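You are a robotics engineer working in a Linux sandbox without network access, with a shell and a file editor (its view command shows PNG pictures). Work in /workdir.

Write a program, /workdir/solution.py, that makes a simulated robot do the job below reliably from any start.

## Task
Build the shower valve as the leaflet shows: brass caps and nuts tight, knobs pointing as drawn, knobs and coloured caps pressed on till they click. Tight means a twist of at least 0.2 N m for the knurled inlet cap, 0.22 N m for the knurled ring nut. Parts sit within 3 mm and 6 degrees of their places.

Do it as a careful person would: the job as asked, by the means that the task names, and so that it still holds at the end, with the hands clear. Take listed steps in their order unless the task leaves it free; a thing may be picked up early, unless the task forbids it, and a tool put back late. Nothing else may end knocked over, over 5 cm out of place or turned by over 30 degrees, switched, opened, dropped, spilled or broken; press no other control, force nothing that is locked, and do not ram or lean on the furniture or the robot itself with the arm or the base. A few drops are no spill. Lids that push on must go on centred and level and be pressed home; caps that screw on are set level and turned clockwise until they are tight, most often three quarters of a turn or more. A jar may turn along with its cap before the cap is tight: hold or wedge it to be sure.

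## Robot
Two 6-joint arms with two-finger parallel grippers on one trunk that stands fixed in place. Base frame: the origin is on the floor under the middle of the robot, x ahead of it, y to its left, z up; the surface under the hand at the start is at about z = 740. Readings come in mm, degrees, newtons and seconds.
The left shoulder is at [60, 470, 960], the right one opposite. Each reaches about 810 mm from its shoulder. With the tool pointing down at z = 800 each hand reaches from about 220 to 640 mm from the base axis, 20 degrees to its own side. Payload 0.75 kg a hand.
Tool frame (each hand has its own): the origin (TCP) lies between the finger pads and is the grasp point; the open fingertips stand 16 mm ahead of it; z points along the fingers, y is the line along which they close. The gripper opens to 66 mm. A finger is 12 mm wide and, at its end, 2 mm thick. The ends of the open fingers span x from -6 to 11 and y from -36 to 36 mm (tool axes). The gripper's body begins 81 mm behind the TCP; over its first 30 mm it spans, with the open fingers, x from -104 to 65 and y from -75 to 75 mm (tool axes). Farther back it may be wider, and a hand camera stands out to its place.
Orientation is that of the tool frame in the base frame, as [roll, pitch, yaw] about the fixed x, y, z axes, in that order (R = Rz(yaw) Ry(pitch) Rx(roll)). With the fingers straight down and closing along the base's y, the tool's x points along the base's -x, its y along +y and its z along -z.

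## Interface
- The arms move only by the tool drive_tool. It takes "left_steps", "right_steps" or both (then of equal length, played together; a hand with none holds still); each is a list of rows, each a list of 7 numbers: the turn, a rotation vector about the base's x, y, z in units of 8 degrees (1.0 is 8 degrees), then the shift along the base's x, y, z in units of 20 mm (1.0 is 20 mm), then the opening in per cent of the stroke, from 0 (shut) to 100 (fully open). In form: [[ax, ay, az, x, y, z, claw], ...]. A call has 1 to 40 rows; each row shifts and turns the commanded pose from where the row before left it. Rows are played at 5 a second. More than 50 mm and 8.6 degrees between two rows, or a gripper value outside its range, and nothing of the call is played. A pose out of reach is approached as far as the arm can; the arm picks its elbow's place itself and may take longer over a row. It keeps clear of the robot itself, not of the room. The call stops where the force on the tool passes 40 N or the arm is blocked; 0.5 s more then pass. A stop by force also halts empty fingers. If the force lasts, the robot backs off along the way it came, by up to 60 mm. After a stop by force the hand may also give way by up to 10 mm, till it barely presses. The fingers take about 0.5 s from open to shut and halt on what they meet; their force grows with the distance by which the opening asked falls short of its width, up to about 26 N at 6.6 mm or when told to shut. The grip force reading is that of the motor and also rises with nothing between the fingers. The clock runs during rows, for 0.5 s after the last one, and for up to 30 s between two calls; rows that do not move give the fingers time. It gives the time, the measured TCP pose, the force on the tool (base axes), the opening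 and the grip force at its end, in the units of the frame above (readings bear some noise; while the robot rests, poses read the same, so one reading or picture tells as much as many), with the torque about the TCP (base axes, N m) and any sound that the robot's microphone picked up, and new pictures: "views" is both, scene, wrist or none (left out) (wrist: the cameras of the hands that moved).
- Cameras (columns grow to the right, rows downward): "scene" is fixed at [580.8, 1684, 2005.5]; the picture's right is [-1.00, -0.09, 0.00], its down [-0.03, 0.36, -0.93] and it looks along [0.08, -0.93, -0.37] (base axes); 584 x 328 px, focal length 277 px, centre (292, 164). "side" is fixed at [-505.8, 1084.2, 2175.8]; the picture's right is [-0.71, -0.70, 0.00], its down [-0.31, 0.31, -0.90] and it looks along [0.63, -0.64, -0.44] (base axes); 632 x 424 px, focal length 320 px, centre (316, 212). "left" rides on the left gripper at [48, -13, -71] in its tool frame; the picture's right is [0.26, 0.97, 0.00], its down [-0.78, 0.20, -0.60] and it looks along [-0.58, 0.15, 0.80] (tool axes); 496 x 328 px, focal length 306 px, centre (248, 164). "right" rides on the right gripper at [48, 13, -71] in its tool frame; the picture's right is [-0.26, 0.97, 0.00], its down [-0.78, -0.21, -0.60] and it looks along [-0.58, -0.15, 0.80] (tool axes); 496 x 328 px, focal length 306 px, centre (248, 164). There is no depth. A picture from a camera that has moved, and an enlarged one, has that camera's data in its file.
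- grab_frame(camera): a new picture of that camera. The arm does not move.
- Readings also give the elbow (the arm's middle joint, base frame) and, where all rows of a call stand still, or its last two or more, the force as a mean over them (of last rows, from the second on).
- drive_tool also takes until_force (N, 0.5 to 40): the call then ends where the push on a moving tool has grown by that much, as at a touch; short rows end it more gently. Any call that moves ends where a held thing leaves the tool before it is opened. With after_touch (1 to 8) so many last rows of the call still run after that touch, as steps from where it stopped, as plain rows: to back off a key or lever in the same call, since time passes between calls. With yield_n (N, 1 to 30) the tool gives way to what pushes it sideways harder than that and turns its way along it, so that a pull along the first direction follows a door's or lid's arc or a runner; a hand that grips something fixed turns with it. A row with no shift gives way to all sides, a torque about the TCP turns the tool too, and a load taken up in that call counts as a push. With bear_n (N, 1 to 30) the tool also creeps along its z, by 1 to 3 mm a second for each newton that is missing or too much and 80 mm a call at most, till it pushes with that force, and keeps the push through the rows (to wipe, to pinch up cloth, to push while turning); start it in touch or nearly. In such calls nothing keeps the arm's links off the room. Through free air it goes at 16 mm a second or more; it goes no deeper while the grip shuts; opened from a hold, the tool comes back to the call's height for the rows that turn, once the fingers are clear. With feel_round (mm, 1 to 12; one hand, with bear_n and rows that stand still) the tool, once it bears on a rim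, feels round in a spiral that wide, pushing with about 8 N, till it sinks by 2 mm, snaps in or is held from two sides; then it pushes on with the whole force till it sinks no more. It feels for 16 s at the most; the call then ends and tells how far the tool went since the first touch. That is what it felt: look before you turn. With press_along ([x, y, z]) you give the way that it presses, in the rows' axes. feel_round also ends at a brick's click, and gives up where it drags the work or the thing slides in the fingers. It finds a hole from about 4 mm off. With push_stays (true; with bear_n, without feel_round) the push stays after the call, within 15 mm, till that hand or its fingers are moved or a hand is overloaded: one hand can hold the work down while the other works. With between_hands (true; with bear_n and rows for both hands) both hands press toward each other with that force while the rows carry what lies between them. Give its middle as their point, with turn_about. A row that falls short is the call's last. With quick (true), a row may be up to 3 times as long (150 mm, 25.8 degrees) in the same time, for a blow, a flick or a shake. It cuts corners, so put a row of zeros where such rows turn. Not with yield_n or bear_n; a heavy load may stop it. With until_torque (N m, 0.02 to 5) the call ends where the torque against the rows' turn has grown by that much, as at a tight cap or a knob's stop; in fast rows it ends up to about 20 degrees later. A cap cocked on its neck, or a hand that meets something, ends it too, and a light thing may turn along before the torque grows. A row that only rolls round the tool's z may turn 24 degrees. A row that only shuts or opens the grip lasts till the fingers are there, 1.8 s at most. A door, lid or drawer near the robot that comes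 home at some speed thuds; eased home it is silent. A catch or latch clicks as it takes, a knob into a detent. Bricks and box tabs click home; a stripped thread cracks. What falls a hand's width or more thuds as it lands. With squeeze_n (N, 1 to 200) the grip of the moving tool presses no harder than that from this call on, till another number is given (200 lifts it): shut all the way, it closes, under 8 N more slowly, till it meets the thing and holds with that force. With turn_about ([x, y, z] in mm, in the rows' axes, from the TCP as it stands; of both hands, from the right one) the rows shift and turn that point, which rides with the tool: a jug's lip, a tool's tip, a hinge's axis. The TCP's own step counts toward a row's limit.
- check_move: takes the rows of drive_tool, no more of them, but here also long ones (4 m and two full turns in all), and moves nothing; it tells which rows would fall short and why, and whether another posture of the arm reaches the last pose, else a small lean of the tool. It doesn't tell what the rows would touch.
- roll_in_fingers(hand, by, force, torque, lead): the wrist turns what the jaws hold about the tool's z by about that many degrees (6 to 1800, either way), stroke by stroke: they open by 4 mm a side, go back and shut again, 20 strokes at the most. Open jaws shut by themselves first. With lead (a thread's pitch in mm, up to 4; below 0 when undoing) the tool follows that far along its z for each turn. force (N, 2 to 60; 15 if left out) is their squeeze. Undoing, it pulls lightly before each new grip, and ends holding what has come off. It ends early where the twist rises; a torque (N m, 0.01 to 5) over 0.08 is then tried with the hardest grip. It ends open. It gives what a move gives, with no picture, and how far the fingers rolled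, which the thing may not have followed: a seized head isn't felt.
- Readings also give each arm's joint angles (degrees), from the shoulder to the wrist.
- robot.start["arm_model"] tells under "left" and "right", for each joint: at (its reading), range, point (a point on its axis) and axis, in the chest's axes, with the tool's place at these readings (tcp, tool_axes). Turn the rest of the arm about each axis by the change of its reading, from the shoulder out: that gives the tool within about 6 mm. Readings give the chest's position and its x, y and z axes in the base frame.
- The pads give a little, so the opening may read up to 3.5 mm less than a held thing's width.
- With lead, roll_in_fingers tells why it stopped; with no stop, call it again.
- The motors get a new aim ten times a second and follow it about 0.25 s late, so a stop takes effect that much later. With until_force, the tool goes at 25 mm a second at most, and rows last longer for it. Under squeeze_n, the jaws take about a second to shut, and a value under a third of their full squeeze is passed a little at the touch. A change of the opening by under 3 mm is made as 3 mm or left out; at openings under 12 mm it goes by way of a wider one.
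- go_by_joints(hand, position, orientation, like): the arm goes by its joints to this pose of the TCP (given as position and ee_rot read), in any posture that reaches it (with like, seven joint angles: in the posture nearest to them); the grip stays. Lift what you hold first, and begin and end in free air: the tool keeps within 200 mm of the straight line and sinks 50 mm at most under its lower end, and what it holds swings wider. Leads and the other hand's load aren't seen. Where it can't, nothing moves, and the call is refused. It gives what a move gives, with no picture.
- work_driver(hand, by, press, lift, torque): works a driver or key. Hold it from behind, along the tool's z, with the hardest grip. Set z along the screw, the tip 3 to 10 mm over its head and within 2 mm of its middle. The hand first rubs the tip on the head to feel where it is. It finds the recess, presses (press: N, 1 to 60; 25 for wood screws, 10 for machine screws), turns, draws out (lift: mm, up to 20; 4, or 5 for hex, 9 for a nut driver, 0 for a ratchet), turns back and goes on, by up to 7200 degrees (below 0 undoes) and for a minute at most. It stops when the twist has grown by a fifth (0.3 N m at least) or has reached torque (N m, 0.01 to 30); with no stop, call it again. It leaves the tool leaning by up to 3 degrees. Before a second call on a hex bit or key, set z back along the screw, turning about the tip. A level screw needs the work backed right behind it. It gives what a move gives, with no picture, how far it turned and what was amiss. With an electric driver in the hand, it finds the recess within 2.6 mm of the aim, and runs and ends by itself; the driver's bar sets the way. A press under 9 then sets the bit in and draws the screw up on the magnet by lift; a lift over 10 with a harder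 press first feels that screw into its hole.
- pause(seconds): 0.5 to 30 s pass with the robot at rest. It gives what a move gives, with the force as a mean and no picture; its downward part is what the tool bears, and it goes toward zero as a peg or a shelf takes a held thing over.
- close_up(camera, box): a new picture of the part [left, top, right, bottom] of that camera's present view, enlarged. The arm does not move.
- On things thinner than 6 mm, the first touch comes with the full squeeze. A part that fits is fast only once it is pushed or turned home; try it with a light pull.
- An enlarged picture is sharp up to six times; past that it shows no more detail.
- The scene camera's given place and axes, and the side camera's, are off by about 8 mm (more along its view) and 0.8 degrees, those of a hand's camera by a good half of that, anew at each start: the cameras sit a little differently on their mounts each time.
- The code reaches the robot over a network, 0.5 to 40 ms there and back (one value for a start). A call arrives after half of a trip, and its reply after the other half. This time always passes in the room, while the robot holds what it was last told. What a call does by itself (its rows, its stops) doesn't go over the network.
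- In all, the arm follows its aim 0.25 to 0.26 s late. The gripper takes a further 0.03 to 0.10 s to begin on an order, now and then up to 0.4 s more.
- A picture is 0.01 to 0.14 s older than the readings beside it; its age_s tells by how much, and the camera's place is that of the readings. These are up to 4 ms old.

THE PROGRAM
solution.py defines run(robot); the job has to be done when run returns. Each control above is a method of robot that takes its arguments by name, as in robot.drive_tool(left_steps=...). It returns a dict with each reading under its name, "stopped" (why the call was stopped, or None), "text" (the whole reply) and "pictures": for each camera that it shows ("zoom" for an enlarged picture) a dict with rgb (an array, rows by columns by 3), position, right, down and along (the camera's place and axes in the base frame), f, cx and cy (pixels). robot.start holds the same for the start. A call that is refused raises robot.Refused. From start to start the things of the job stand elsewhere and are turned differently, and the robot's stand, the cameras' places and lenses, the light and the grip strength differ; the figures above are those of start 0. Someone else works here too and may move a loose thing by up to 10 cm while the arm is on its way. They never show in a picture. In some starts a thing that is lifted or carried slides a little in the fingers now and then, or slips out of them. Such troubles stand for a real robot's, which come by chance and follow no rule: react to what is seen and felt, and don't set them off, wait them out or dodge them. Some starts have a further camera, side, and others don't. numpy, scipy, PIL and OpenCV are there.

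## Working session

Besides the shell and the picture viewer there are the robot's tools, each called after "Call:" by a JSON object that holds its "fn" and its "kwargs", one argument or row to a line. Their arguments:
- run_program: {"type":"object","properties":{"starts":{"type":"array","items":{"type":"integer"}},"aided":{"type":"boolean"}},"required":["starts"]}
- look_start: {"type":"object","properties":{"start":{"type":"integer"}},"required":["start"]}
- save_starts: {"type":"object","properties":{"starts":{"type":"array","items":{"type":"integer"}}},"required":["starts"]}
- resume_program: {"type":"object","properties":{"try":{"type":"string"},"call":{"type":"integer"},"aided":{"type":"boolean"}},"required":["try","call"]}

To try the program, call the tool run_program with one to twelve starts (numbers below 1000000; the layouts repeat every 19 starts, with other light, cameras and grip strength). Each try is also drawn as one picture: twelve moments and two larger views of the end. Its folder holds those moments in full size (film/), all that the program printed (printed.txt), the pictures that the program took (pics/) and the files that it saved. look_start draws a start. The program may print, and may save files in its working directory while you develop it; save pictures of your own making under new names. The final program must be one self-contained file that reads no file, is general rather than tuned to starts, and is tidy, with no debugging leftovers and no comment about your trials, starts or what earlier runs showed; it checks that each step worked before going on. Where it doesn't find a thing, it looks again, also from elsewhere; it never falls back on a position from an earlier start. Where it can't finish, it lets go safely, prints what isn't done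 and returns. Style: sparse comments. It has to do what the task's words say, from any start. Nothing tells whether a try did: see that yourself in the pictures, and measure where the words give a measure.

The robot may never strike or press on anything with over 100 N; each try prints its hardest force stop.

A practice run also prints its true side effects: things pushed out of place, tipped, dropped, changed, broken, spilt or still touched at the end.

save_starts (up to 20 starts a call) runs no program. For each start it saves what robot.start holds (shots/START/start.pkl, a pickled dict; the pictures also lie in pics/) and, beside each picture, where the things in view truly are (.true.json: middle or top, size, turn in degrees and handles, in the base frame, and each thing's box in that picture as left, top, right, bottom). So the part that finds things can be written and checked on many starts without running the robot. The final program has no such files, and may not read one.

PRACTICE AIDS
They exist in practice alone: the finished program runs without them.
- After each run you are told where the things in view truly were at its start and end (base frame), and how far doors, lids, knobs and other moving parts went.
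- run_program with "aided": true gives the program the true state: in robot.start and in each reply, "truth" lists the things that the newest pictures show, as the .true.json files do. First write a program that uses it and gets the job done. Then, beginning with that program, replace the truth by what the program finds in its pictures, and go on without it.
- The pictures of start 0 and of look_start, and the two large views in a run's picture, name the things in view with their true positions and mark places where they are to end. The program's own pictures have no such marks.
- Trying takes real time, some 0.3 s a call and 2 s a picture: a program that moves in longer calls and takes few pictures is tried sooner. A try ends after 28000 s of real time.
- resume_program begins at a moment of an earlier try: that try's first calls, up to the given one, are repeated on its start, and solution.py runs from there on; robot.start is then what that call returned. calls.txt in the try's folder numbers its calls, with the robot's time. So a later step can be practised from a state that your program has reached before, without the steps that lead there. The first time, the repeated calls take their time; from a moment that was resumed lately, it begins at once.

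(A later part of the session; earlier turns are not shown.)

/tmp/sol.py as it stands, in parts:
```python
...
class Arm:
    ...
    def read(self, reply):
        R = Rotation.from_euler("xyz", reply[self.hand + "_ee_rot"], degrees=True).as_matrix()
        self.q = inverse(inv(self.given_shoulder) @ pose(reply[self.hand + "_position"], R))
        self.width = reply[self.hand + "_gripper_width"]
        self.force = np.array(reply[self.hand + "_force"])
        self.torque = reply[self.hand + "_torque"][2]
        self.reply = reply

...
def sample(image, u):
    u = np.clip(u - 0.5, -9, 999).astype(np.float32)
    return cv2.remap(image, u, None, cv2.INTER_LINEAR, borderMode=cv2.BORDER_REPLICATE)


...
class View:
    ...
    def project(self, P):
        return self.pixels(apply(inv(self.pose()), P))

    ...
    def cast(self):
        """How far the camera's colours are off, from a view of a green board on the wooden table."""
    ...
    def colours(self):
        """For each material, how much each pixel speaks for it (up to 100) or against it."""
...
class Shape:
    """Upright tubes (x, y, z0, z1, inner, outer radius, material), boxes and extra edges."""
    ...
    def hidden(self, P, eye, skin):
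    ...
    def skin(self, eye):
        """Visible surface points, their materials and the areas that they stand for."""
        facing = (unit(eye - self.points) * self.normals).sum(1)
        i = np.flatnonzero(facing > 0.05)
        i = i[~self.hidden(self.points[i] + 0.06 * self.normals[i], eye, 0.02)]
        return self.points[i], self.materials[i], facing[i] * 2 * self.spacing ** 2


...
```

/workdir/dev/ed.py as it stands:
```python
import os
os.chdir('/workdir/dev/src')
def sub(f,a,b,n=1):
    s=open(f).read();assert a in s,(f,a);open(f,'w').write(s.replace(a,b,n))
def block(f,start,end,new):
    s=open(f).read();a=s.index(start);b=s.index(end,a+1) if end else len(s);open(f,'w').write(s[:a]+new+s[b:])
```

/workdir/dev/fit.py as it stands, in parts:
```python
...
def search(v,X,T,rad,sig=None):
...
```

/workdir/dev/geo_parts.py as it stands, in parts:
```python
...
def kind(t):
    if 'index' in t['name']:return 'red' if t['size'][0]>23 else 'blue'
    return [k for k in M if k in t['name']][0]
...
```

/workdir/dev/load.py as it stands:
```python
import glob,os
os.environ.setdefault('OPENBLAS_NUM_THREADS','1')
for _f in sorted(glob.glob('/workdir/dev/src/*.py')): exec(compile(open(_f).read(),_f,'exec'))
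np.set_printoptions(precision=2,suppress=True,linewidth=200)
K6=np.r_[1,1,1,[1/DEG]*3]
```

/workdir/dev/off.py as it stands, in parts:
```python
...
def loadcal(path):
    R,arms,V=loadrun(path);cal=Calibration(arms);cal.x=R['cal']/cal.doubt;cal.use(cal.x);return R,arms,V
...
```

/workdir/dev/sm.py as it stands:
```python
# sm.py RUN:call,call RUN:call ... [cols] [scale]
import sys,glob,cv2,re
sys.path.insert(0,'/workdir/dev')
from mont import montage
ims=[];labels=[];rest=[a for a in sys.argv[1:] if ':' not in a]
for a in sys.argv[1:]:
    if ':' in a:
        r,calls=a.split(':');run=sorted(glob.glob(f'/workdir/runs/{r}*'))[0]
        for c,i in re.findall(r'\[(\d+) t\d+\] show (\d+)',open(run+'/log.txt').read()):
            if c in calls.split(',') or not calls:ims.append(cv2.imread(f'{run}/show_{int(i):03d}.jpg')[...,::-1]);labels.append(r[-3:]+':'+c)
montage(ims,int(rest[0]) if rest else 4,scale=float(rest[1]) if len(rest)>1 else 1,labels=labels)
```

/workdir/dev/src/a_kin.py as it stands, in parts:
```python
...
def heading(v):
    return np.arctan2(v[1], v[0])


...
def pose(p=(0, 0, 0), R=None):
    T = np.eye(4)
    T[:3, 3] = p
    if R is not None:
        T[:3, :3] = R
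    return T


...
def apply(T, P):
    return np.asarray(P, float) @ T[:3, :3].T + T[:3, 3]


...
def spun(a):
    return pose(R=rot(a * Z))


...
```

```bash
cd /workdir/dev; for s in 110 109 108; do ./lg 033_start$s "body|follow|effort|HEARD" 250 | awk '/inspect thermo/{f=1} f{print} /DONE 4/{exit}' | tail -14; done
```

```text
572 inspect thermostat cartridge [326.23 160.38 781.07] 0.03 0.64 [(319, 166, 780, 46, 0, 748.0)]
572 plan thermostat cartridge 0.03 0.52 0.0
574 pre thermostat cartridge [-0.02 -0.32 -0.19 -0.58 0.06 -0.19] 0.49 0.75
577 grip 24.0 [-1.13 0.37 -1.24 -0.24 -0.13 0.62] [0.5 0.1 7.4]
580 held [0.86 0.31 1.38 -0.09 0.92 0.01] 0.36 24.0
583 held [0.7 0.1 0.74 -0.08 0.46 -0.] 0.44 24.0
591 insert 38.19 [0.3 0.7 64.9]F-1/8 [-1. -0.6 62.4]F-0/1 [0.1 -1.2 57.]F2/5 p2 [0.2 -1.1 46.9]F6/2 p2 [-0.2 0.1 42.4]F10/1 p4 [-0.5 0.2 41.1]F14/2 p7 [-0.4 0.1 40.1]F16/1 p10 [0.3 -0.1 38.2]F14/2 
596 MEASURE thermostat cartridge [-37.99 -0.11 36.69] 0.77 0.16 0.5 [0.53 0.66 0.63 0.68] [(406, 55, 810, 177, 0, 777.0)]
605 press 2:38.3F16/2 8:38.3F15/2 13:36.0F23/5 18:36.1F29/6 
610 MEASURE thermostat cartridge [-37.78 -0.02 34.5] 0.5 0.03 0.46 [0.52 0.56 0.65 0.64] [(406, 55, 808, 177, 0, 775.0)]
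610 DONE 4 thermostat cartridge
507 inspect thermostat cartridge [393.35 388.74 778.89] 0.03 0.74 [(398, 387, 780, 14, 0, 748.0)]
507 plan thermostat cartridge 0.03 0.52 0.0
509 pre thermostat cartridge [0.05 -0.15 0.57 -0.49 -0.27 -0.] 0.49 0.79
515 grip 23.9 [-0.35 -0.66 -0.86 0.27 -0.22 -0.27] [-2.7 0.1 -0.4]
518 held [0.09 -0.15 -0.14 -0.05 -0.32 -0.] 0.37 23.6
521 held [0.09 -0.34 -0.25 0.04 -0.26 0.] 0.43 23.6
535 insert 33.62 [-0.2 -0.2 63.]F0/2 [-1.1 0.8 62.]F0/1 [-0.8 -0.3 57.4]F1/1 [-0.3 -0.2 55.8]F1/1 p2 [0.3 -0.4 47.6]F6/1 p2 [-0.5 -0.8 42.8]F13/3 p4 [-0.4 -0.7 41.]F14/3 p7 [-0.4 -0.8 40.9]F15/6 p10 [-0.5 -0.9 40.2]F20/10 p13 [0.1 -1.2 39.4]F19/4 p13
540 MEASURE thermostat cartridge [-37.21 -0.14 34.73] 0.52 0.82 0.48 [0.52 0.71 0.55 0.66] [(344, 99, 808, 102, 0, 775.0)]
549 press 2:34.6F16/2 8:34.6F22/3 13:34.5F23/6 18:34.3F31/0 
554 MEASURE thermostat cartridge [-37.45 -0.26 34.29] 0.39 0.15 0.46 [0.57 0.62 0.59 0.62] [(344, 99, 808, 101, 0, 775.0)]
554 DONE 4 thermostat cartridge
621 inspect thermostat cartridge [462.01 556.17 759.14] 82.61 0.61 []
621 plan thermostat cartridge 82.61 8.83 25.0
623 pre thermostat cartridge [0.02 -0.65 0.75 -0.14 -0.09 0.08] 0.59 0.49
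627 grip 23.7 [0.9 -0.18 -0.05 -0.12 -0.06 -0.36] [1.1 1.3 1.3]
630 slid? [-0.01 -0.04 -0.35] 0.61 0.57
630 held [-0.11 0.32 1.4 -0.55 0.03 -1.19] 0.61 23.7
633 held [-0.1 0.59 1.45 -0.67 0.01 -1.56] 0.53 23.7
641 insert 37.52 [-4.5 3.3 66.2]F-2/7 [-1.1 0.4 63.4]F-2/7 [0.8 0.4 57.3]F5/3 W [-2.4 -1.7 49.3]F1/12 p2 [-1.7 -1.2 42.9]F9/3 p2 [-2. -0.7 41.3]F10/2 p4 [-2.1 -0.5 40.1]F17/2 p7 [-1.6 -1. 37.5]F12/2 
646 MEASURE thermostat cartridge [-37.58 0.09 37.4] 1.92 -2.87 0.55 [0.64 0.69 0.58 0.66] [(363, 92, 810, -175, 3, 777.0)]
655 press 2:37.9F9/0 8:36.1F20/2 13:36.0F26/2 18:36.0F31/3 
660 MEASURE thermostat cartridge [-38.24 0.42 34.65] 0.37 -2.99 0.52 [0.64 0.7 0.6 0.68] [(363, 91, 808, -174, 0, 775.0)]
660 DONE 4 thermostat cartridge
```

```bash
cd /workdir/dev; cat src/d_shape.py; sed -n 1,160p src/ee_search.py
```

```text
# ------------------------------------------------------------------ models


def ring(x, y, z, r, n):
    a = (np.arange(n) + 0.5) * 2 * np.pi / n
    return np.c_[x + r * np.cos(a), y + r * np.sin(a), np.full(n, z), -np.sin(a), np.cos(a), 0 * a]


def stroke(a, b, spacing):
    a, b = np.array(a, float), np.array(b, float)
    n = int(norm(b - a) / spacing) + 1
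    return np.c_[a + np.outer((np.arange(n) + 0.5) / n, b - a), np.tile(unit(b - a), (n, 1))]


def frame(x, y, z):
    c = [(-x, -y, z), (x, -y, z), (x, y, z), (-x, y, z)]
    return list(zip(c, c[1:] + c[:1]))


def spread(n):
    """n points spread evenly over the unit square."""
    return (np.arange(n) + 0.5) / n, (np.arange(n) * 0.618034 + 0.3) % 1


class Shape:
    """Upright tubes (x, y, z0, z1, inner, outer radius, material), boxes and extra edges."""

    stands_out = None

    def __init__(self, tubes=(), boxes=(), lines=(), bevel=0.3, spacing=1.6):
        self.tubes, self.boxes, self.lines = list(tubes), list(boxes), list(lines)
        self.bevel, self.spacing = bevel, spacing
        edges = [stroke(a, b, spacing) for a, b in self.lines]
        faces = []
        for x, y, z0, z1, ri, ro, material in self.tubes:
            b = min(bevel, (z1 - z0) / 3)
            for r, side in ((ro, 1), (ri, -1))[:2 if ri else 1]:
                for z in (z1 - b, z0 + b)[:2 if z1 - z0 > 1 else 1]:
                    edges.append(ring(x, y, z, r - side * b, int(6.28 * r / spacing) + 4))
                s, t = spread(int(6.28 * r * (z1 - z0) / spacing ** 2 / 2) + 1)
                n = np.c_[np.cos(6.283 * t), np.sin(6.283 * t), 0 * t]
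                faces.append((r * n + (x, y, z0) + np.outer(s * (z1 - z0), Z), side * n, material))
            s, t = spread(int(3.14 * (ro * ro - ri * ri) / spacing ** 2 / 2) + 1)
            r = np.sqrt(ri * ri + s * (ro * ro - ri * ri))
            for z, side in ((z1, 1), (z0, -1)):
                faces.append((np.c_[x + r * np.cos(6.283 * t), y + r * np.sin(6.283 * t), z + 0 * t],
                              side * Z, material))
        for lo, hi, material in self.boxes:
            size = np.subtract(hi, lo)
            for k in range(3):
                s, t = spread(int(size[k - 1] * size[k - 2] / spacing ** 2 / 2) + 1)
                for side in (0, 1):
                    P = np.roll(np.c_[side + 0 * s, s, t], k, axis=1) * size + lo
                    faces.append((P, np.eye(3)[k] * (2 * side - 1), material))
        self.edges = np.vstack(edges)
        self.points = np.vstack([P for P, _, _ in faces])
        self.normals = np.vstack([np.broadcast_to(n, P.shape) for P, n, _ in faces])
        self.materials = np.concatenate([np.full(len(P), m) for P, _, m in faces])
        self.low, self.high = self.points.min(0), self.points.max(0)
        self.middle = (self.low[2] + self.high[2]) / 2 * Z
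        self.radius = norm(self.points - self.middle, axis=1).max()

    def hidden(self, P, eye, skin):
        D = eye - P
        D = np.where(np.abs(D) < 1e-6, 1e-6, D)
        out = np.zeros(len(P), bool)
        dd = D[:, 0] ** 2 + D[:, 1] ** 2
        for x, y, z0, z1, ri, ro, _ in self.tubes:
            ta, tb = (z0 + skin - P[:, 2]) / D[:, 2], (z1 - skin - P[:, 2]) / D[:, 2]
            ta, tb = np.maximum(np.minimum(ta, tb), 0), np.minimum(np.maximum(ta, tb), 1)
            u, v = P[:, 0] - x, P[:, 1] - y
            oo, od = u * u + v * v, u * D[:, 0] + v * D[:, 1]
            near, first, last = (oo + t * (2 * od + t * dd) for t in (np.clip(-od / dd, ta, tb), ta, tb))
            wall = np.maximum(first, last) > (ri + skin) ** 2 if ri else True
            out |= (tb > ta) & (near < (ro - skin) ** 2) & wall & (z1 - z0 > 2 * skin)
        for lo, hi, _ in self.boxes:
            ta, tb = (np.add(lo, skin) - P) / D, (np.subtract(hi, skin) - P) / D
            out |= np.minimum(np.maximum(ta, tb).min(1), 1) > np.maximum(np.minimum(ta, tb).max(1), 0)
        return out

    def distance(self, P):
        """From points to the shape, with its tubes taken as solid."""
        sides = [np.stack([np.hypot(P[..., 0] - x, P[..., 1] - y) - r, np.maximum(z0 - P[..., 2], P[..., 2] - z1)], -1)
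                 for x, y, z0, z1, _, r, _ in self.tubes]
        sides += [np.maximum(lo - P, P - hi) for lo, hi, _ in self.boxes]
        return np.min([norm(np.maximum(d, 0), axis=-1) + np.minimum(d.max(-1), 0) for d in sides], axis=0)

    def outline(self, eye):
        """Edge points and their directions, as seen from an eye in the shape's frame."""
        edges = [self.edges]
        for x, y, z0, z1, _, r, _ in self.tubes:
            d = eye[:2] - (x, y)
            if z1 - z0 > 2 and norm(d) > r:
                for a in heading(d) + np.arccos(r / norm(d)) * np.array([-1, 1]):
                    u, v = x + r * np.cos(a), y + r * np.sin(a)
                    step = self.spacing * norm(eye - (x, y, z0)) / norm(d)
                    edges.append(stroke((u, v, z0), (u, v, z1), step))
        edges = np.vstack(edges)
        return edges[~self.hidden(edges[:, :3], eye, self.bevel + 0.15)]

    def skin(self, eye):
        """Visible surface points, their materials and the areas that they stand for."""
        facing = (unit(eye - self.points) * self.normals).sum(1)
        i = np.flatnonzero(facing > 0.05)
        i = i[~self.hidden(self.points[i] + 0.06 * self.normals[i], eye, 0.02)]
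        return self.points[i], self.materials[i], facing[i] * 2 * self.spacing ** 2


def thinned(weights, n):
    """Indices of n points drawn evenly by weight."""
    total = np.cumsum(weights)
    return np.searchsorted(total, (np.arange(n) + 0.5) / n * total[-1])


class Sight:
    """What a view should show of a shape near a pose; scores many such poses at once."""

    def __init__(self, shape, view, T, n=120, others=()):
        self.view, self.camera = view, inv(view.pose())
        eye = view.pose()[:3, 3]
        edges = shape.outline(apply(inv(T), eye))
        points, materials, areas = shape.skin(apply(inv(T), eye))
        areas = areas * np.where(np.isin(materials, (RED, BLUE, GREEN)) & (shape.materials[0] != materials), 4, 1)
        for other, U in others:
            local = inv(U) @ T
            edges = edges[~other.hidden(apply(local, edges[:, :3]), apply(inv(U), eye), -0.3)]
            areas = areas * ~other.hidden(apply(local, points), apply(inv(U), eye), -0.3)
        self.all_edges = edges
        self.area = min(areas.sum(), 12 * len(edges) * shape.spacing)
        i = thinned(areas + 1e-9, n)
        self.points, self.materials = np.float32(points[i]), materials[i]
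        self.scale = view.f / norm(eye - apply(T, shape.middle))
        self.stands_out = shape.stands_out
        weights = np.ones(len(edges))
        if self.stands_out is not None:
            across = swing(Z, apply(inv(T), eye) - shape.middle)
            ways = ring(0, 0, 0, 1, 20)[:, :3] @ across.T
            reach = ((shape.edges[:, :3] - shape.middle) @ ways.T).max(0) + 3.5
            self.points = np.float32(np.vstack([self.points, shape.middle + ways * reach[:, None]]))
            self.materials = np.r_[self.materials, np.full(20, self.stands_out)]
            cells = np.floor(edges[:, :3] @ across[:, :2] / (1.3 * shape.spacing)) @ (1, 1000)
            _, cell, crowd = np.unique(cells, return_inverse=True, return_counts=True)
            weights = 1.3 / crowd[cell]
        self.length = weights.sum() * shape.spacing
        self.edges = np.float32(edges[thinned(weights, n)] if len(edges) else shape.edges)

    def score(self, poses, blur):
        """Agreement of colours and of edges, each from -1 to 1; the blur is in mm."""
        view = self.view
        M = np.float32(self.camera @ poses)
        R, t = M[:, :3, :3].transpose(0, 2, 1), M[:, None, :3, 3]
        u = np.clip(view.pixels(self.points @ R + t), 0, SIZE - 1).astype(int)
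        likes = view.colours()[self.materials, u[..., 1], u[..., 0]] / 100
        if self.stands_out is None:
            colour = likes.mean(1)
        else:
            colour = likes[:, :-20].mean(1) - np.maximum(likes[:, -20:], 0).mean(1)
        P, along = self.edges[:, :3] @ R + t, self.edges[:, 3:] @ R
        tx, ty = (along[..., k] * P[..., 2] - P[..., k] * along[..., 2] for k in (0, 1))
        size = tx * tx + ty * ty + 1e-9
        c, s = (ty * ty - tx * tx) / size, -2 * tx * ty / size
        u = view.pixels(P)
        m = sample(view.ridges(int(2 ** np.clip(np.round(np.log2(blur * self.scale)), 0, 3))), u)
        edge = 0.6 * (m[..., 0] * c + m[..., 1] * s) + 0.4 * (m[..., 2] * (c * c - s * s) + m[..., 3] * 2 * c * s)
        return colour, (edge * ((u > 0) & (u < SIZE)).all(2)).mean(1)


def merit(sights, poses, blur):
    """Evidence for each pose, as an area in square millimetres a view."""
    total = 0
    for sight in sights:
        colour, edge = sight.score(poses, blur)
        total = total + colour * sight.area + edge * sight.length * 5
    return total / len(sights)


def nudged(T, d, pivot):
    R = rot(d[:, 3:])
    poses = np.tile(np.eye(4), (len(d), 1, 1))
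    poses[:, :3, :3] = R @ T[:3, :3]
    poses[:, :3, 3] = pivot + d[:, :3] + R @ (T[:3, 3] - pivot)
    return poses


def hunt(shape, views, T, cover, blurs, others=(), n=160):
    """Cross-entropy search round a pose; cover is the covariance of the search."""
    rng = np.random.default_rng(0)
    leash, gone = np.linalg.inv(cover + 1e-10 * np.eye(6)), np.zeros(6)
    for i, blur in enumerate(blurs):
        if i % 3 == 0:
            sights = [Sight(shape, view, T, others=others) for view in views]
        d = rng.normal(size=(n, 6)) @ np.linalg.cholesky(cover + 1e-10 * np.eye(6)).T
        d[0] = 0
        pivot = apply(T, shape.middle)
        scores = merit(sights, nudged(T, d, pivot), blur)
        astray = np.maximum((((gone + d) @ leash) * (gone + d)).sum(1) - 16, 0)
        best = d[np.argsort(astray * 0.01 * sights[0].area - scores)[:n // 10]]
        gone = gone + best.mean(0)
        cover = 0.25 * cover + 0.75 * best.T @ best / len(best)
        T = nudged(T, best.mean(0)[None], pivot)[0]
    return T, scores.max()


def edge_terms(view, edges, T, reach):
    """Normal equations for a nudge of T that lays model edges on the picture's."""
    camera = view.pose()
    M = inv(camera) @ T
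    P = apply(M, edges[:, :3])
    keep = view.shows(view.pixels(P)) if len(P) else []
    if sum(keep) < 6:
        return np.zeros((6, 6)), np.zeros(6), 0, 0
    P, edges = P[keep], edges[keep]
    reach = float(np.clip(reach * view.f / np.median(P[:, 2]), 1.5, 14))
    shift, n, weight = view.snap(P, edges[:, 3:] @ M[:3, :3].T, reach)
    g = (np.c_[n, -(n * P[:, :2]).sum(1) / P[:, 2]] * view.f / P[:, 2:]) @ camera[:3, :3].T
    A = np.c_[g, np.cross(edges[:, :3] @ T[:3, :3].T, g)]
    sigma = max(0.55, reach / 3)
    weight = weight / (1 + (shift / sigma) ** 2) ** 1.5
    W = weight / sigma ** 2 / 4
    return A.T @ (A * W[:, None]), A.T @ (W * shift), weight.sum(), len(P)


def align(shape, views, T, reaches, prior, cover, others=()):
    """Fits the edges; gives the pose, its information and the share of edges that were met."""
    belief = np.linalg.inv(cover)
    for i, reach in enumerate(reaches):
        if i % 3 == 0:
            outlines = [Sight(shape, view, T, 1, others).all_edges for view in views]
        H, g, met, count = map(sum, zip(*(edge_terms(v, e, T, reach) for v, e in zip(views, outlines))))
        T = nudge(T, np.linalg.solve(H + belief, g + belief @ gap(prior, T)))
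    return T, H, met / max(count, 12)


def locate(shape, views, T, cover, others=(), reach=2.5):
    """Searches round a pose and then fits the edges; gives the pose and the share of edges met."""
    rough, _ = hunt(shape, views, T, cover, np.geomspace(reach, 0.4, 9), others, 150)
    fits = [align(shape, views, U, (1, 0.8, 0.6, 0.5, 0.4), T, cover, others) for U in (rough, T)]
    return max(fits, key=lambda fit: fit[2])[::2]


def variances(mm, degrees):
    return np.diag(np.r_[np.ones(3) * mm, np.ones(3) * degrees * DEG] ** 2)


def grid(box, step):
    x, y = np.meshgrid(np.arange(box[0], box[1] + 1, step), np.arange(box[2], box[3] + 1, step))
    return np.c_[x.ravel(), y.ravel()]


def sweep(shape, views, box, step, yaws, z, blur, n=90):
    """Scores an upright shape all over a box (x0, x1, y0, y1): the poses and their merits."""
    places = grid(box, step)
    poses, scores = [], []
    for yaw in yaws:
        T = pose((*places.mean(0), z), rot(yaw * Z))
        poses.append(np.tile(T, (len(places), 1, 1)))
        poses[-1][:, :2, 3] = places
        scores.append(merit([Sight(shape, view, T, n) for view in views], poses[-1], blur))
    return np.concatenate(poses), np.concatenate(scores)


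def attitudes(tilts):
    """Turns that tilt an upright thing by these angles, toward all sides."""
    turns = []
    for tilt in np.array(tilts) * DEG:
        n = int(14 * np.sin(tilt)) + 1
        turns += [rot(tilt * np.array([np.cos(a), np.sin(a), 0])) for a in np.arange(n) * 2 * np.pi / n]
    return turns


def lowest(shape, T):
    return (shape.points @ T[2, :3]).min() + T[2, 3]


def best_spin(shape, views, T):
    """Turns a keyed thing about its axis to where its key, button or lever shows."""
    for spins, blur in ((np.arange(0, 360, 20), 1.3), ([0], 0.6)):
        options = np.array([[T @ spun((a + b) * DEG) for b in np.linspace(-8, 8, 5) * blur / 1.3] for a in spins])
        scores = [merit([Sight(shape, view, poses[2], 900) for view in views], poses, blur) for poses in options]
        T = options.reshape(-1, 4, 4)[np.argmax(scores)]
    return T

# --------------------------------------------------------------- searching

RESTING = (0, 22, 50, 90, 180)
ANYHOW = (0, 20, 42, 65, 90, 115, 150, 180)


def best_views(views, point, radius, n):
    """The views that show a place best."""
    rim = ring(*point, radius, 8)[:, :3]
    worth = [view.shows(view.project(rim)).mean() ** 4 * view.f / norm(view.pose()[:3, 3] - point) ** 2
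             * (apply(inv(view.pose()), point)[2] > 50) for view in views]
    return [views[i] for i in np.argsort(worth)[::-1][:n] if worth[i] > 0.04 * max(worth)]


def material_maps(views, box, body):
    """For some heights and each material, a map from above of how far all views agree that it is there."""
    places, layers = grid(box, 3), []
    for z in (TABLE + 1, BOARD + 4, BOARD + 14, BOARD + 24, BOARD + 33):
        P = np.c_[places, np.full(len(places), z)]
        total, count = 0, 0
        for view in views:
            local = apply(inv(view.pose()), P)
            u = np.clip(view.pixels(local), 0, SIZE - 1).astype(int)
            shown = (view.clear()[u[:, 1], u[:, 0]] > 0) & (local[:, 2] > 50)
            shown[shown] = ~body.shape.hidden(apply(inv(body.T), P[shown]), apply(inv(body.T), view.pose()[:3, 3]), -2)
            weight = shown * (300 / norm(local, axis=1)) ** 2
            total, count = total + weight * (view.colours()[:, u[:, 1], u[:, 0]] + 100.0) / 200, count + weight
        layers.append((total / np.maximum(count, 1)) ** 2)
    return places, np.float32(layers).reshape(len(layers), CHROME + 1, -1, len(np.unique(places[:, 0])))


def morph(image, *operations):
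    """Opens and closes a map with discs of these sizes in mm."""
    image = np.pad(image, 30, "edge")
    for operation, size in operations:
        image = cv2.morphologyEx(image, operation, cv2.getStructuringElement(cv2.MORPH_ELLIPSE, (size // 6 * 2 + 1,) * 2))
    return image[30:-30, 30:-30]


def open_table(places, maps, boards, body):
    """Where on the map there is bare table or a board, or only a small thing on them."""
    wood, P = maps[0, WOOD], np.c_[places, np.full(len(places), TABLE + 4)]
    ground = (wood > 0.3).ravel()
    for board in boards:
        ground |= board.shape.distance(apply(inv(board.T), P)) < 0
    ground = morph(np.uint8(ground.reshape(wood.shape)), (cv2.MORPH_OPEN, 12), (cv2.MORPH_CLOSE, 80))
    return ground * (body.shape.distance(apply(inv(body.T), P)) > 2).reshape(wood.shape)


def peaks(places, scores, least, apart, n):
    found = []
    for i in np.argsort(-scores):
        if scores[i] < least or len(found) == n:
            break
        if all(norm(places[i] - places[j]) > apart for j in found):
            found.append(i)
    return found


def blobs(material, reach, places, maps, table):
    """Where a small patch of some material shows."""
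    layers = maps[:, material] + maps[:, GREEN] * (material == WHITE)
    layers = [m - morph(m, (cv2.MORPH_CLOSE, 20), (cv2.MORPH_OPEN, 54 if material == WHITE else 66)) for m in layers]
    spots = np.max([cv2.GaussianBlur(m, (0, 0), 0.2 * reach) for m in layers], axis=0)
    spots = spots * table * cv2.GaussianBlur(np.float32(table), (0, 0), 5) ** 2
    tops = spots >= cv2.dilate(spots, np.ones((5, 5), np.uint8))
    return places[peaks(places, (spots * tops).ravel(), 0.1, max(reach, 14), 12)]


def outlines(kind, views, box, places, table):
    """Where the outline of a shiny part shows: poses, best first."""
    found = []
    for x, y in grid((box[0] + 45, box[1] + 30, box[2] + 45, box[3] + 30), 90):
        seen = best_views(views, np.array([x, y, BOARD + 20]), 50, 4)
        yaws, z = (np.arange(0, 180, 6) * DEG, BOARD + 7) if kind is PLATE else ([0], BOARD - 1)
        if seen:
            found.append(sweep(kind.shape, seen, (x - 45, x + 44, y - 45, y + 44),
                               7 if kind is PLATE else 3, yaws, z, 5 if kind is PLATE else 3))
    poses, scores = (np.concatenate(column) for column in zip(*found))
    i, j = np.clip((poses[:, :2, 3] - places[0]) / 3, 0, np.array(table.shape[::-1]) - 1).astype(int).T
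    return poses[peaks(poses[:, :2, 3], scores * table[j, i], 1, 25, 3 if kind is PLATE else 8)]


def likelihood(kind, T):
    """Parts mostly stand upright, and seldom on their heads."""
    return 0.85 if T[2, 2] < -0.3 and kind is not SLEEVE else 0.9 + 0.1 * abs(T[2, 2])


def recognise(kind, views, near, floor, tilts, others=(), guesses=3):
    """The best pose of a part that rests about where a pose has its origin."""
    if kind is PLATE:
        T = hunt(kind.shape, views, near, variances((5, 5, 3), (2, 2, 3)), np.geomspace(4, 0.6, 12))[0]
        return max((T, T @ spun(np.pi)), key=lambda U: evidence(kind, views, U)[0])
    shape, place, rough = kind.plain, near[:3, 3], []
    shifts = np.c_[np.random.default_rng(0).normal(size=(90, 3)) * (5, 5, 2.5), np.zeros((90, 3))]
    for R in attitudes([tilt for tilt in tilts if tilt <= 90 or kind is not SLEEVE]):
        T = pose(np.r_[place[:2], 0] - R @ kind.heart, R)
        wide = 2 if kind is SLEEVE and R[2, 2] < 0.99 else 1
        poses = nudged(raised(T, floor - lowest(shape, T)), wide * shifts, np.zeros(3))
        scores = merit([Sight(shape, view, poses[0], 70, others) for view in views], poses, 2.5)
        rough.append((scores.max() * likelihood(kind, T), poses[scores.argmax()]))
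    rough.sort(key=lambda r: -r[0])
    if rough[0][0] < 0:
        return rough[0][1]
    picks = []
    for _, T in rough:
        if len(picks) < guesses and all(angle(T[:3, 2], U[:3, 2]) > 28 * DEG for U in picks):
            picks.append(T)
    picks = [hunt(shape, views, T, variances(2.5, 10), np.geomspace(2.5, 0.6, 9), others, 110)[0] for T in picks]
    T = max(picks, key=lambda T: evidence(kind, views, T, others, shape)[0])
    return best_spin(kind.shape, views, T) if kind.keyed else T


def evidence(kind, views, T, others=(), shape=None):
    """The merit of a loose part's pose, and its share of the most that it could be."""
    sights = [Sight(shape or kind.loose, view, T, 400, others) for view in views]
    score = merit(sights, T[None], 0.6)[0] * likelihood(kind, T)
    return score, score / np.mean([sight.area * (kind is not SLEEVE) + 5 * sight.length + 1 for sight in sights])


def examine(kind, views, near, floor, others):
    """A loose part's exact pose from close views, and the share of the evidence that it has."""
    T = recognise(kind, views, near if kind is PLATE else near @ pose(kind.heart), floor, ANYHOW, others, 4)
    T = align(kind.shape, views, T, (1, 0.7, 0.5), T, variances(2, 3), others)[0]
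    if kind is SLEEVE and T[2, 2] < 0:
        T = T @ pose(2 * kind.shape.middle, DOWN)
    share = evidence(kind, views, T, others)[1]
    if T[2, 2] > 0.85:
        U = flat(T @ pose(kind.height * Z)) @ pose(-kind.height * Z)
        U = locate(kind.shape, views, U, variances(1.5, (0.05, 0.05, 2)), others, 1.5)[0]
        level = evidence(kind, views, U, others)[1]
        if level > share - 0.035:
            return U, level
    return T, share


def overlap(a, b):
    """How deep two parts reach into each other."""
    return -min(p.shape.distance(apply(inv(p.T) @ q.T, np.vstack([q.shape.points[::5], q.shape.middle]))).min()
                for p, q in ((a, b), (b, a)))


def choose(guesses, kinds):
    """Shares the places out among the wanted kinds so that the sum of the merits is greatest."""
    groups = []
    for score, part in sorted(guesses, key=lambda g: -g[0]):
        group = next((g for g in groups if overlap(part, g[0][1]) > 5), None)
        if group is None:
            groups.append(group := [])
        group.append((score, part))
    if not groups:
        return []
    best = [[next((g for g in group if g[1].kind is kind), (0, None)) for group in groups] for kind in kinds]
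    pairs = zip(*linear_sum_assignment([[-score for score, _ in row] for row in best]))
    chosen = sorted((best[i][j] for i, j in pairs if best[i][j][1]), key=lambda g: -g[0])
    for i, (_, part) in enumerate(chosen):
        if any(overlap(part, other) > 5 for _, other in chosen[:i]):
            return choose([g for g in guesses if g[1] is not part], kinds)
    return [part for _, part in chosen]
```

```bash
cd /workdir/dev; export OPENBLAS_NUM_THREADS=1; python sm.py 033_start110:572,574 033_start109:507,509 4 1
```

```text
(no output)
```

View /tmp/m.png

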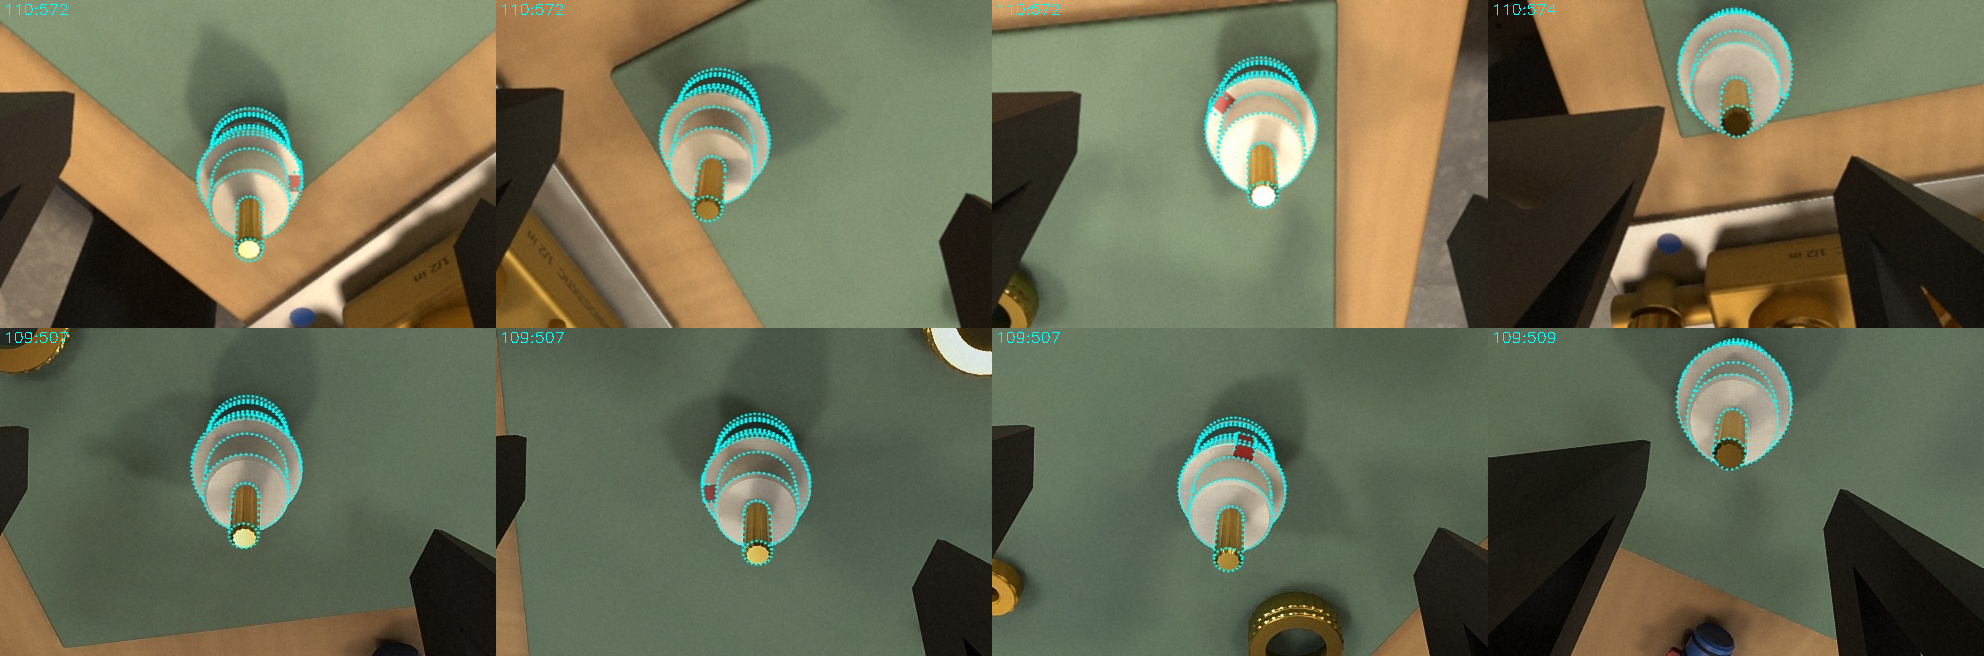

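```bash
cd /workdir/dev; cat src/c_view.py; cat off.py; cat t_ins.py | head -50; sed -n 60,100p hooks.py
```

```text
# ---------------------------------------------------------------- pictures

BRASS, WHITE, GREY, SLATE, DARK, RED, BLUE, GREEN, MAT, WOOD, CHROME = range(11)
SIZE = np.array([496, 328])


def soft(x):
    return 0.5 + 0.5 * np.tanh(x)


def sample(image, u):
    u = np.clip(u - 0.5, -9, 999).astype(np.float32)
    return cv2.remap(image, u, None, cv2.INTER_LINEAR, borderMode=cv2.BORDER_REPLICATE)


def finger_edges(width):
    """The outline of both fingers in the tool frame, as pairs of points."""
    edges = np.array([[(-1.3, 0, 16), (-16.1, 4.1, -24)], [(-1.3, 0, 16), (8.3, 0, 16)],
                      [(8.3, 2.4, 16), (16.45, 19.5, -24)]]) + width / 2 * Y
    return np.array([edges, edges * (1, -1, 1)])


class View:
    """A picture of a hand camera, with the maps that models are scored on."""

    def __init__(self, picture, arm):
        self.rgb, self.f = picture["rgb"], picture["f"]
        self.centre = np.array([picture["cx"], picture["cy"]], float)
        self.arm, self.q, self.width = arm, arm.q.copy(), arm.width
        self.cache, self.fix = {}, np.eye(4)

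    def pose(self):
        return self.fix @ self.arm.tool(self.q) @ self.arm.mount

    def pixels(self, P):
        return self.centre + self.f * P[..., :2] / np.maximum(P[..., 2:], 5)

    def project(self, P):
        return self.pixels(apply(inv(self.pose()), P))

    def cached(self, key, make):
        if key not in self.cache:
            self.cache[key] = make()
        return self.cache[key]

    def clear(self):
        """1 where neither a finger nor the picture's border is in the way."""
        def make():
            mask = np.zeros(SIZE[::-1], np.uint8)
            mask[2:-2, 2:-2] = 1
            for edges, side in zip(finger_edges(self.width), (1, -1)):
                far = edges[:, 0] + 1.45 * (edges[:, 1] - edges[:, 0])
                P = np.vstack([edges[:, 0], far, far[0] + 70 * side * Y, edges[2, 1] + 45 * side * Y])
                hull = cv2.convexHull(self.pixels(apply(inv(self.arm.mount), P)).astype(np.int32))
                cv2.fillConvexPoly(mask, hull, 0)
                cv2.polylines(mask, [hull], True, 0, int(self.f / 60) + 3)
            return mask
        return self.cached("clear", make)

    def shows(self, u):
        return sample(self.clear(), np.atleast_2d(u)[None])[0] > 0

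    def lab(self):
        def make():
            lab = cv2.cvtColor(self.rgb.astype(np.float32) / 255, cv2.COLOR_RGB2Lab)
            return cv2.GaussianBlur(lab, (0, 0), 0.8)
        return self.cached("lab", make)

    def tones(self):
        """Redness, blueness and lightness, as logarithms."""
        red, green, blue = np.log(cv2.GaussianBlur(self.rgb.astype(np.float32), (0, 0), 0.7) + 8).transpose(2, 0, 1)
        return np.dstack([red - green, blue - green, green])

    def cast(self):
        """How far the camera's colours are off, from a view of a green board on the wooden table."""
        tones = self.tones()[::2, ::2].reshape(-1, 3) - (-0.09, -0.21, 4.8)
        steps = np.arange(-0.61, 0.8, 0.02)
        counts = cv2.GaussianBlur(np.histogram2d(tones[:, 0], tones[:, 1], (steps, steps))[0], (0, 0), 1.5)
        both = counts[15:46, 15:46] * counts[33:64, 6:37]
        mat = 0.02 * (np.array(np.unravel_index(both.argmax(), both.shape)) - 15)
        return np.median(tones[norm(tones[:, :2] - mat, axis=1) < 0.08], axis=0)

    def colours(self):
        """For each material, how much each pixel speaks for it (up to 100) or against it."""
        def make():
            a, b, light = np.float32(self.tones() - self.arm.cast).transpose(2, 0, 1)
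            lit = soft((light - 4.15) * 6)
            red, blue = soft((a - 0.62) * 8) * soft((b + 0.35) * 8), soft((b - 0.17) * 10)
            green = soft((-a - 0.13) * 20) * soft((-a - b - 0.47) * 12) * lit
            neutral = soft((b + 0.23) * 14) * soft((a + 0.03) * 20) * (1 - red) * (1 - blue)
            slate = soft((a + b + 0.18) * 14) * soft((b + 0.29) * 15) * soft((4.8 - light) * 6) * (1 - red) * (1 - blue)
            brass = soft((-b - 0.62) * 8)
            glare = soft((light + self.arm.cast[2] - 5.42) * 15)
            mat = soft((0.05 - a) * 15) * soft((b + 0.45) * 10) * (1 - blue) * (1 - green) * lit
            wood = soft((a - b - 0.42) * 15)
            white = np.maximum(np.maximum(neutral, 0.45 * mat) * lit, soft((light - 5.2) * 12) * soft((b + 0.25) * 14))
            likes = [np.maximum(brass, 0.6 * glare), white, np.maximum(neutral, 0.6 * glare), slate,
                     (1 - lit) * (1 - brass) * (1 - red) * (1 - blue), red, blue, green, mat, wood, 0 * a + 0.5]
            return np.int8((np.array(likes) * 200 - 100) * self.clear())
        return self.cached("colours", make)

    def ridges(self, blur):
        """Thin edges spread by a blur, with their direction as two harmonics."""
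        def thin():
            gx, gy = cv2.Sobel(self.lab(), -1, 1, 0) / 8, cv2.Sobel(self.lab(), -1, 0, 1) / 8
            xx, xy, yy = (gx * gx).sum(2), (gx * gy).sum(2), (gy * gy).sum(2)
            a = np.arctan2(2 * xy, xx - yy)
            m = np.sqrt(0.5 * (xx + yy + np.hypot(xx - yy, 2 * xy)))
            v, u = np.indices(m.shape, dtype=np.float32)
            c, s = np.cos(a / 2), np.sin(a / 2)
            crest = (m >= cv2.remap(m, u + c, v + s, 1)) & (m >= cv2.remap(m, u - c, v - s, 1))
            e = crest * np.clip((m - 0.8) / 2.5, 0, 1) * self.clear()
            return np.dstack([e * np.cos(a), e * np.sin(a), e * np.cos(2 * a), e * np.sin(2 * a)])

        def make():
            m = cv2.GaussianBlur(self.cached("thin", thin), (0, 0), blur) * (2.8 * blur)
            return m / np.maximum(1, norm(m[..., 2:], axis=2, keepdims=True))
        return self.cached(blur, make)

    def snap(self, P, along, reach):
        """The picture's edges next to model points: places, normals and weights."""
        u = self.pixels(P)
        t = unit(self.pixels(P + 0.01 * along) - u)
        n = t[:, ::-1] * (1, -1)
        s = np.arange(-reach - 1.5, reach + 1.51, 0.5)
        across = u[:, None] + n[:, None] * s[:, None]
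        strip = sum(sample(self.lab(), across + k * t[:, None]) for k in (-1.5, 0, 1.5)) / 3
        g, s = norm(strip[:, 4:] - strip[:, :-4], axis=2), s[3:-3]
        crest = (g[:, 1:-1] >= g[:, 2:]) & (g[:, 1:-1] >= g[:, :-2])
        merit = np.minimum(g[:, 1:-1], 20) * crest * np.exp(-0.5 * (s / (0.6 * reach)) ** 2)
        i, k = np.arange(len(u)), merit.argmax(1)
        a, b, c = g[i, k], g[i, k + 1], g[i, k + 2]
        shift = s[k] + np.clip(0.25 * (a - c) / np.minimum(a - 2 * b + c, -1e-6), -0.3, 0.3)
        weight = np.clip((b - 2) / 6, 0, 1) * (merit.max(1) > 0) * self.shows(u)
        return shift, n, weight
exec(open('/workdir/dev/load.py').read())
import pickle,time,sys
from mont import montage
class FakeRobot:
    def __init__(s,start):s.start=start
def loadrun(path):
    R=pickle.load(open(path,'rb'));rb=FakeRobot(R['start']);arms=[Arm(rb,h) for h in('left','right')];V=[]
    for d in R['D']:
        if d['pic']['rgb'].ndim<3:d['pic']['rgb']=cv2.imdecode(d['pic']['rgb'],1)
        a=arms[d['h']=='right'];a.q=d['q'];a.width=d['w'];v=View(d['pic'],a);v.tag=d['tag'];V.append(v)
    return R,arms,V
def draw(v,items,k=1,gamma=1):
    img=np.uint8(255*(v.rgb/255)**gamma);img=cv2.resize(img,None,fx=k,fy=k,interpolation=cv2.INTER_CUBIC)
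    for shape,T,*c in items:
        E=shape.outline(apply(inv(T),v.pose()[:3,3]))
        for p in v.project(apply(T,E[:,:3]))*k-.5:
            if abs(p).max()<3000:cv2.circle(img,tuple(int(x) for x in np.round(p*8)),5,c[0] if c else (0,255,255),-1,cv2.LINE_AA,3)
    return img
def loadcal(path):
    R,arms,V=loadrun(path);cal=Calibration(arms);cal.x=R['cal']/cal.doubt;cal.use(cal.x);return R,arms,V
STARTS=(2,3,5,8,10,14,16,17)
def run12(s):return loadcal(f'/workdir/runs/012_start{s}/log.pkl')
exec(open('/workdir/dev/t_det.py').read().split("if __name__")[0])
RIV={SLEEVE:[LEVER],LEVER:[SLEEVE,TEMPERATURE],TEMPERATURE:[LEVER],NUT:[INLET_CAP],INLET_CAP:[STOP,NUT],STOP:[INLET_CAP],BLUE_CAP:[FLOW],CHECK:[THERMOSTAT],FLOW:[BLUE_CAP],THERMOSTAT:[CHECK]}
for s in map(int,sys.argv[1:]):
    R,b,V,off=setup(s);det=[Part(STEPS[i][0],T) for i,T,sc in pickle.load(open(f'/tmp/det{s}.pkl','rb'))];Z_=[v for v in V if v.f>400];o=[]
    G={}
    for v in Z_:G.setdefault(tuple(v.tag['centre']),[]).append(v)
    for vs in G.values():
        t=vs[0].tag;k=kind_of(t);p=min([q for q in det if q.kind is k],key=lambda q:norm(q.middle()-t['centre']));others=[(q.shape,q.T) for q in det+[b.body] if q is not p]
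        t0=time.process_time();T,sh=examine(k,vs,p.T,b.floor(p.middle()),others);met=1;dt=time.process_time()-t0;tt=angle(T[:3,2],Z)/DEG
        riv=[examine(r,vs,p.T@pose(k.heart-r.heart),b.floor(p.middle()),others)[1:] for r in []]
        dy=wrap(heading(T[:,0])-t['yaw']*DEG)/DEG if k.keyed and t['tilt']==0 else 0
        if abs(tt-t['tilt'])>4 or abs(dy)>4 or sh<.45 or met<.28 or any(r[0]>sh*.85 for r in riv) or t['tilt']==0 and abs(lowest(k.shape,T)-749)>1.6:print(s,len(vs),k.name.ljust(21),f"t{tt:.0f}/{t['tilt']} dyaw{dy:.0f} d{norm(apply(T,k.shape.middle)-p.middle()):.0f} low{lowest(k.shape,T):.1f} sh{sh:.2f} met{met:.2f}",np.round(riv,2).tolist(),flush=True)
    if 'index' in t['name']:return RED_CAP if t['size'][0]>23 else BLUE_CAP
    return next((K for k,K in KINDS.items() if k in t['name']),None)
def brief(r,*names):
    return [(t['name'],t['centre'],t.get('yaw'),t.get('tilt'),t.get('foot_top_z')) for t in r.get('truth') or [] if any(n in t['name'] for n in names)]
def truth_near(kind,U):
    return [(*map(int,t['centre']),t['yaw'],t['tilt'],t['foot_top_z'][0]) for t in RB[0].last.get('truth') or [] if kind_of(t) is kind and norm(np.subtract(t['centre'],U[:3,3])[:2])<25]
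```

```bash
cd /workdir/dev; export OPENBLAS_NUM_THREADS=1; cat > /tmp/e1.py <<'EOF'
exec(open('/workdir/dev/ed.py').read())
sub('ee_search.py','''def examine(kind, views, near, floor, others):''','''def keyed(kind, views, T, others=()):
    """Turns a cartridge about its axis till its red key covers the red in the views; gives the area covered, too."""
    key = Shape(boxes=kind.shape.boxes, lines=kind.shape.lines, spacing=0.4)
    spins, scores = np.arange(-16, 16.1, 0.5) * DEG, []
    for spin in spins:
        U, score = T @ spun(spin), 0
        for view in views:
            eye = view.pose()[:3, 3]
            P, _, areas = key.skin(apply(inv(U), eye))
            P = apply(U, P)
            for shape, V in [(kind.plain, U), *others]:
                areas = areas * ~shape.hidden(apply(inv(V), P), apply(inv(V), eye), 0.02)
            score += areas @ sample(view.colours()[RED] / np.float32(100), view.project(P)[None])[0]
        scores.append(score)
    best = max(scores)
    if best < 2:
        return T, best
    weights = np.maximum(np.array(scores) - 0.7 * best, 0)
    return T @ spun(spins @ weights / weights.sum()), best


def examine(kind, views, near, floor, others):''')
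EOF
python /tmp/e1.py; cat > t_key.py <<'EOF'
exec(open('/workdir/dev/off.py').read())
import re,glob
for run in sys.argv[1:]:
  for d in sorted(glob.glob(f'/workdir/runs/{run}*')):
    try:R,arms,V=loadcal(d+'/log.pkl')
    except Exception as e:print(d,e);continue
    for a in arms:a.cast=next(v for v in V if v.arm is a).cast()
    L=open(d+'/log.txt').read().split('\n')
    bt=[t for t in R['truth'] if 'body' in t['name']]
    for i,l in enumerate(L):
        m=re.search(r'inspect (thermostat|flow) cartridge \[([^\]]*)\] (\S+) (\S+) \[\((.*?)\)',l)
        if not m:continue
        k=THERMOSTAT if m[1][0]=='t' else FLOW;tr=eval(m[5]);mid=np.array(m[2].split(),float)
        idx=[int(x.split()[-1]) for x in L[i+1:i+4] if 'show' in x]
        vs=[V[j] for j in idx]
        if float(m[3])>5 or float(m[4])<.45:continue
        T,sh=examine(k,vs,pose(mid-k.shape.middle),mid[2]-32.5,[])
        t0=time.process_time();U,area=keyed(k,vs,T);dt=time.process_time()-t0
        one=[keyed(k,[v],T) for v in vs]
        f=lambda A:wrap(heading(A[:,0])-tr[3]*DEG)/DEG
        print(d[-12:],m[1][:4],f'old {f(T):5.1f} new {f(U):5.1f} area {area:.0f}',[(round(f(A),1),int(a)) for A,a in one if a>2],f'{dt:.2f}s',flush=True)
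    del R,V
EOF
python t_key.py 033 026 2>&1 | sed 's/np.float64//g'
```

```text
Traceback (most recent call last):
  File "/workdir/dev/t_key.py", line 21, in <module>
    print(d[-12:],m[1][:4],f'old {f(T):5.1f} new {f(U):5.1f} area {area:.0f}',[(round(f(A),1),int(a)) for A,a in one if a>2],f'{dt:.2f}s',flush=True)
                                  ~^^^
  File "/workdir/dev/t_key.py", line 20, in <lambda>
    f=lambda A:wrap(heading(A[:,0])-tr[3]*DEG)/DEG
               ^^^^
NameError: name 'wrap' is not defined
```

```bash
cd /workdir/dev; export OPENBLAS_NUM_THREADS=1; sed -i 's/^import re,glob/import re,glob\nwrap=lambda a:(a+np.pi)%(2*np.pi)-np.pi/' t_key.py; python t_key.py 033 026 2>&1 | sed 's/np.float64//g'
```

```text
033_start103 ther old   0.3 new   0.4 area 16 [((-0.3), 18)] 0.11s
033_start104 ther old  -0.3 new   0.4 area 18 [((-0.1), 18)] 0.11s
033_start104 ther old   0.6 new   0.2 area 12 [((1.6), 7), ((0.5), 8)] 0.11s
033_start104 flow old   0.2 new   0.3 area 37 [((1.2), 7), ((0.1), 29)] 0.12s
033_start105 ther old   0.1 new   0.5 area 24 [((1.2), 16), ((-1.0), 7)] 0.10s
033_start106 ther old   0.6 new  -0.2 area 16 [((-2.5), 3), ((0.7), 13)] 0.11s
033_start106 flow old  -0.2 new   0.0 area 37 [((-0.4), 16), ((0.4), 20)] 0.12s
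033_start107 ther old  32.7 new  32.7 area -36 [] 0.11s
033_start107 flow old   0.5 new   1.1 area 18 [((1.3), 17)] 0.12s
033_start108 flow old   1.4 new   2.1 area 23 [((2.1), 28)] 0.12s
033_start109 ther old   0.7 new   0.7 area 25 [((2.1), 6), ((0.3), 19)] 0.11s
033_start110 ther old  -0.2 new  -0.2 area -12 [] 0.11s
033_start110 flow old  -0.9 new  -0.9 area 38 [((-0.9), 18), ((-0.9), 20)] 0.12s
026_start101 ther old   1.0 new  -0.3 area 21 [((-1.8), 13), ((1.1), 9)] 0.11s
/026_start95 ther old  -1.2 new  -1.1 area 25 [((-0.3), 11), ((-1.8), 13)] 0.11s
/026_start95 flow old  -1.2 new  -0.6 area 25 [((-1.2), 24), ((-0.3), 8)] 0.12s
/026_start96 ther old  -7.7 new  -0.4 area 19 [((-0.6), 18)] 0.11s
/026_start96 flow old  -0.4 new  -0.6 area 18 [((-0.3), 22)] 0.12s
/026_start97 ther old  -0.1 new  -1.3 area 3 [((-2.0), 9)] 0.11s
/026_start97 flow old  -0.3 new  -0.2 area 29 [((0.5), 10), ((-0.9), 19)] 0.12s
/026_start97 flow old  -0.3 new  -0.2 area 34 [((0.9), 16), ((-1.2), 19)] 0.12s
/026_start98 ther old   0.5 new   0.4 area 7 [((2.3), 3), ((0.3), 5)] 0.11s
/026_start98 flow old   0.8 new   0.8 area 27 [((2.0), 8), ((0.6), 18)] 0.12s
/026_start99 ther old  -0.3 new  -0.6 area 12 [((-1.2), 17)] 0.11s
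/026_start99 flow old   0.7 new   1.1 area 35 [((1.2), 7), ((1.3), 28)] 0.12s
```

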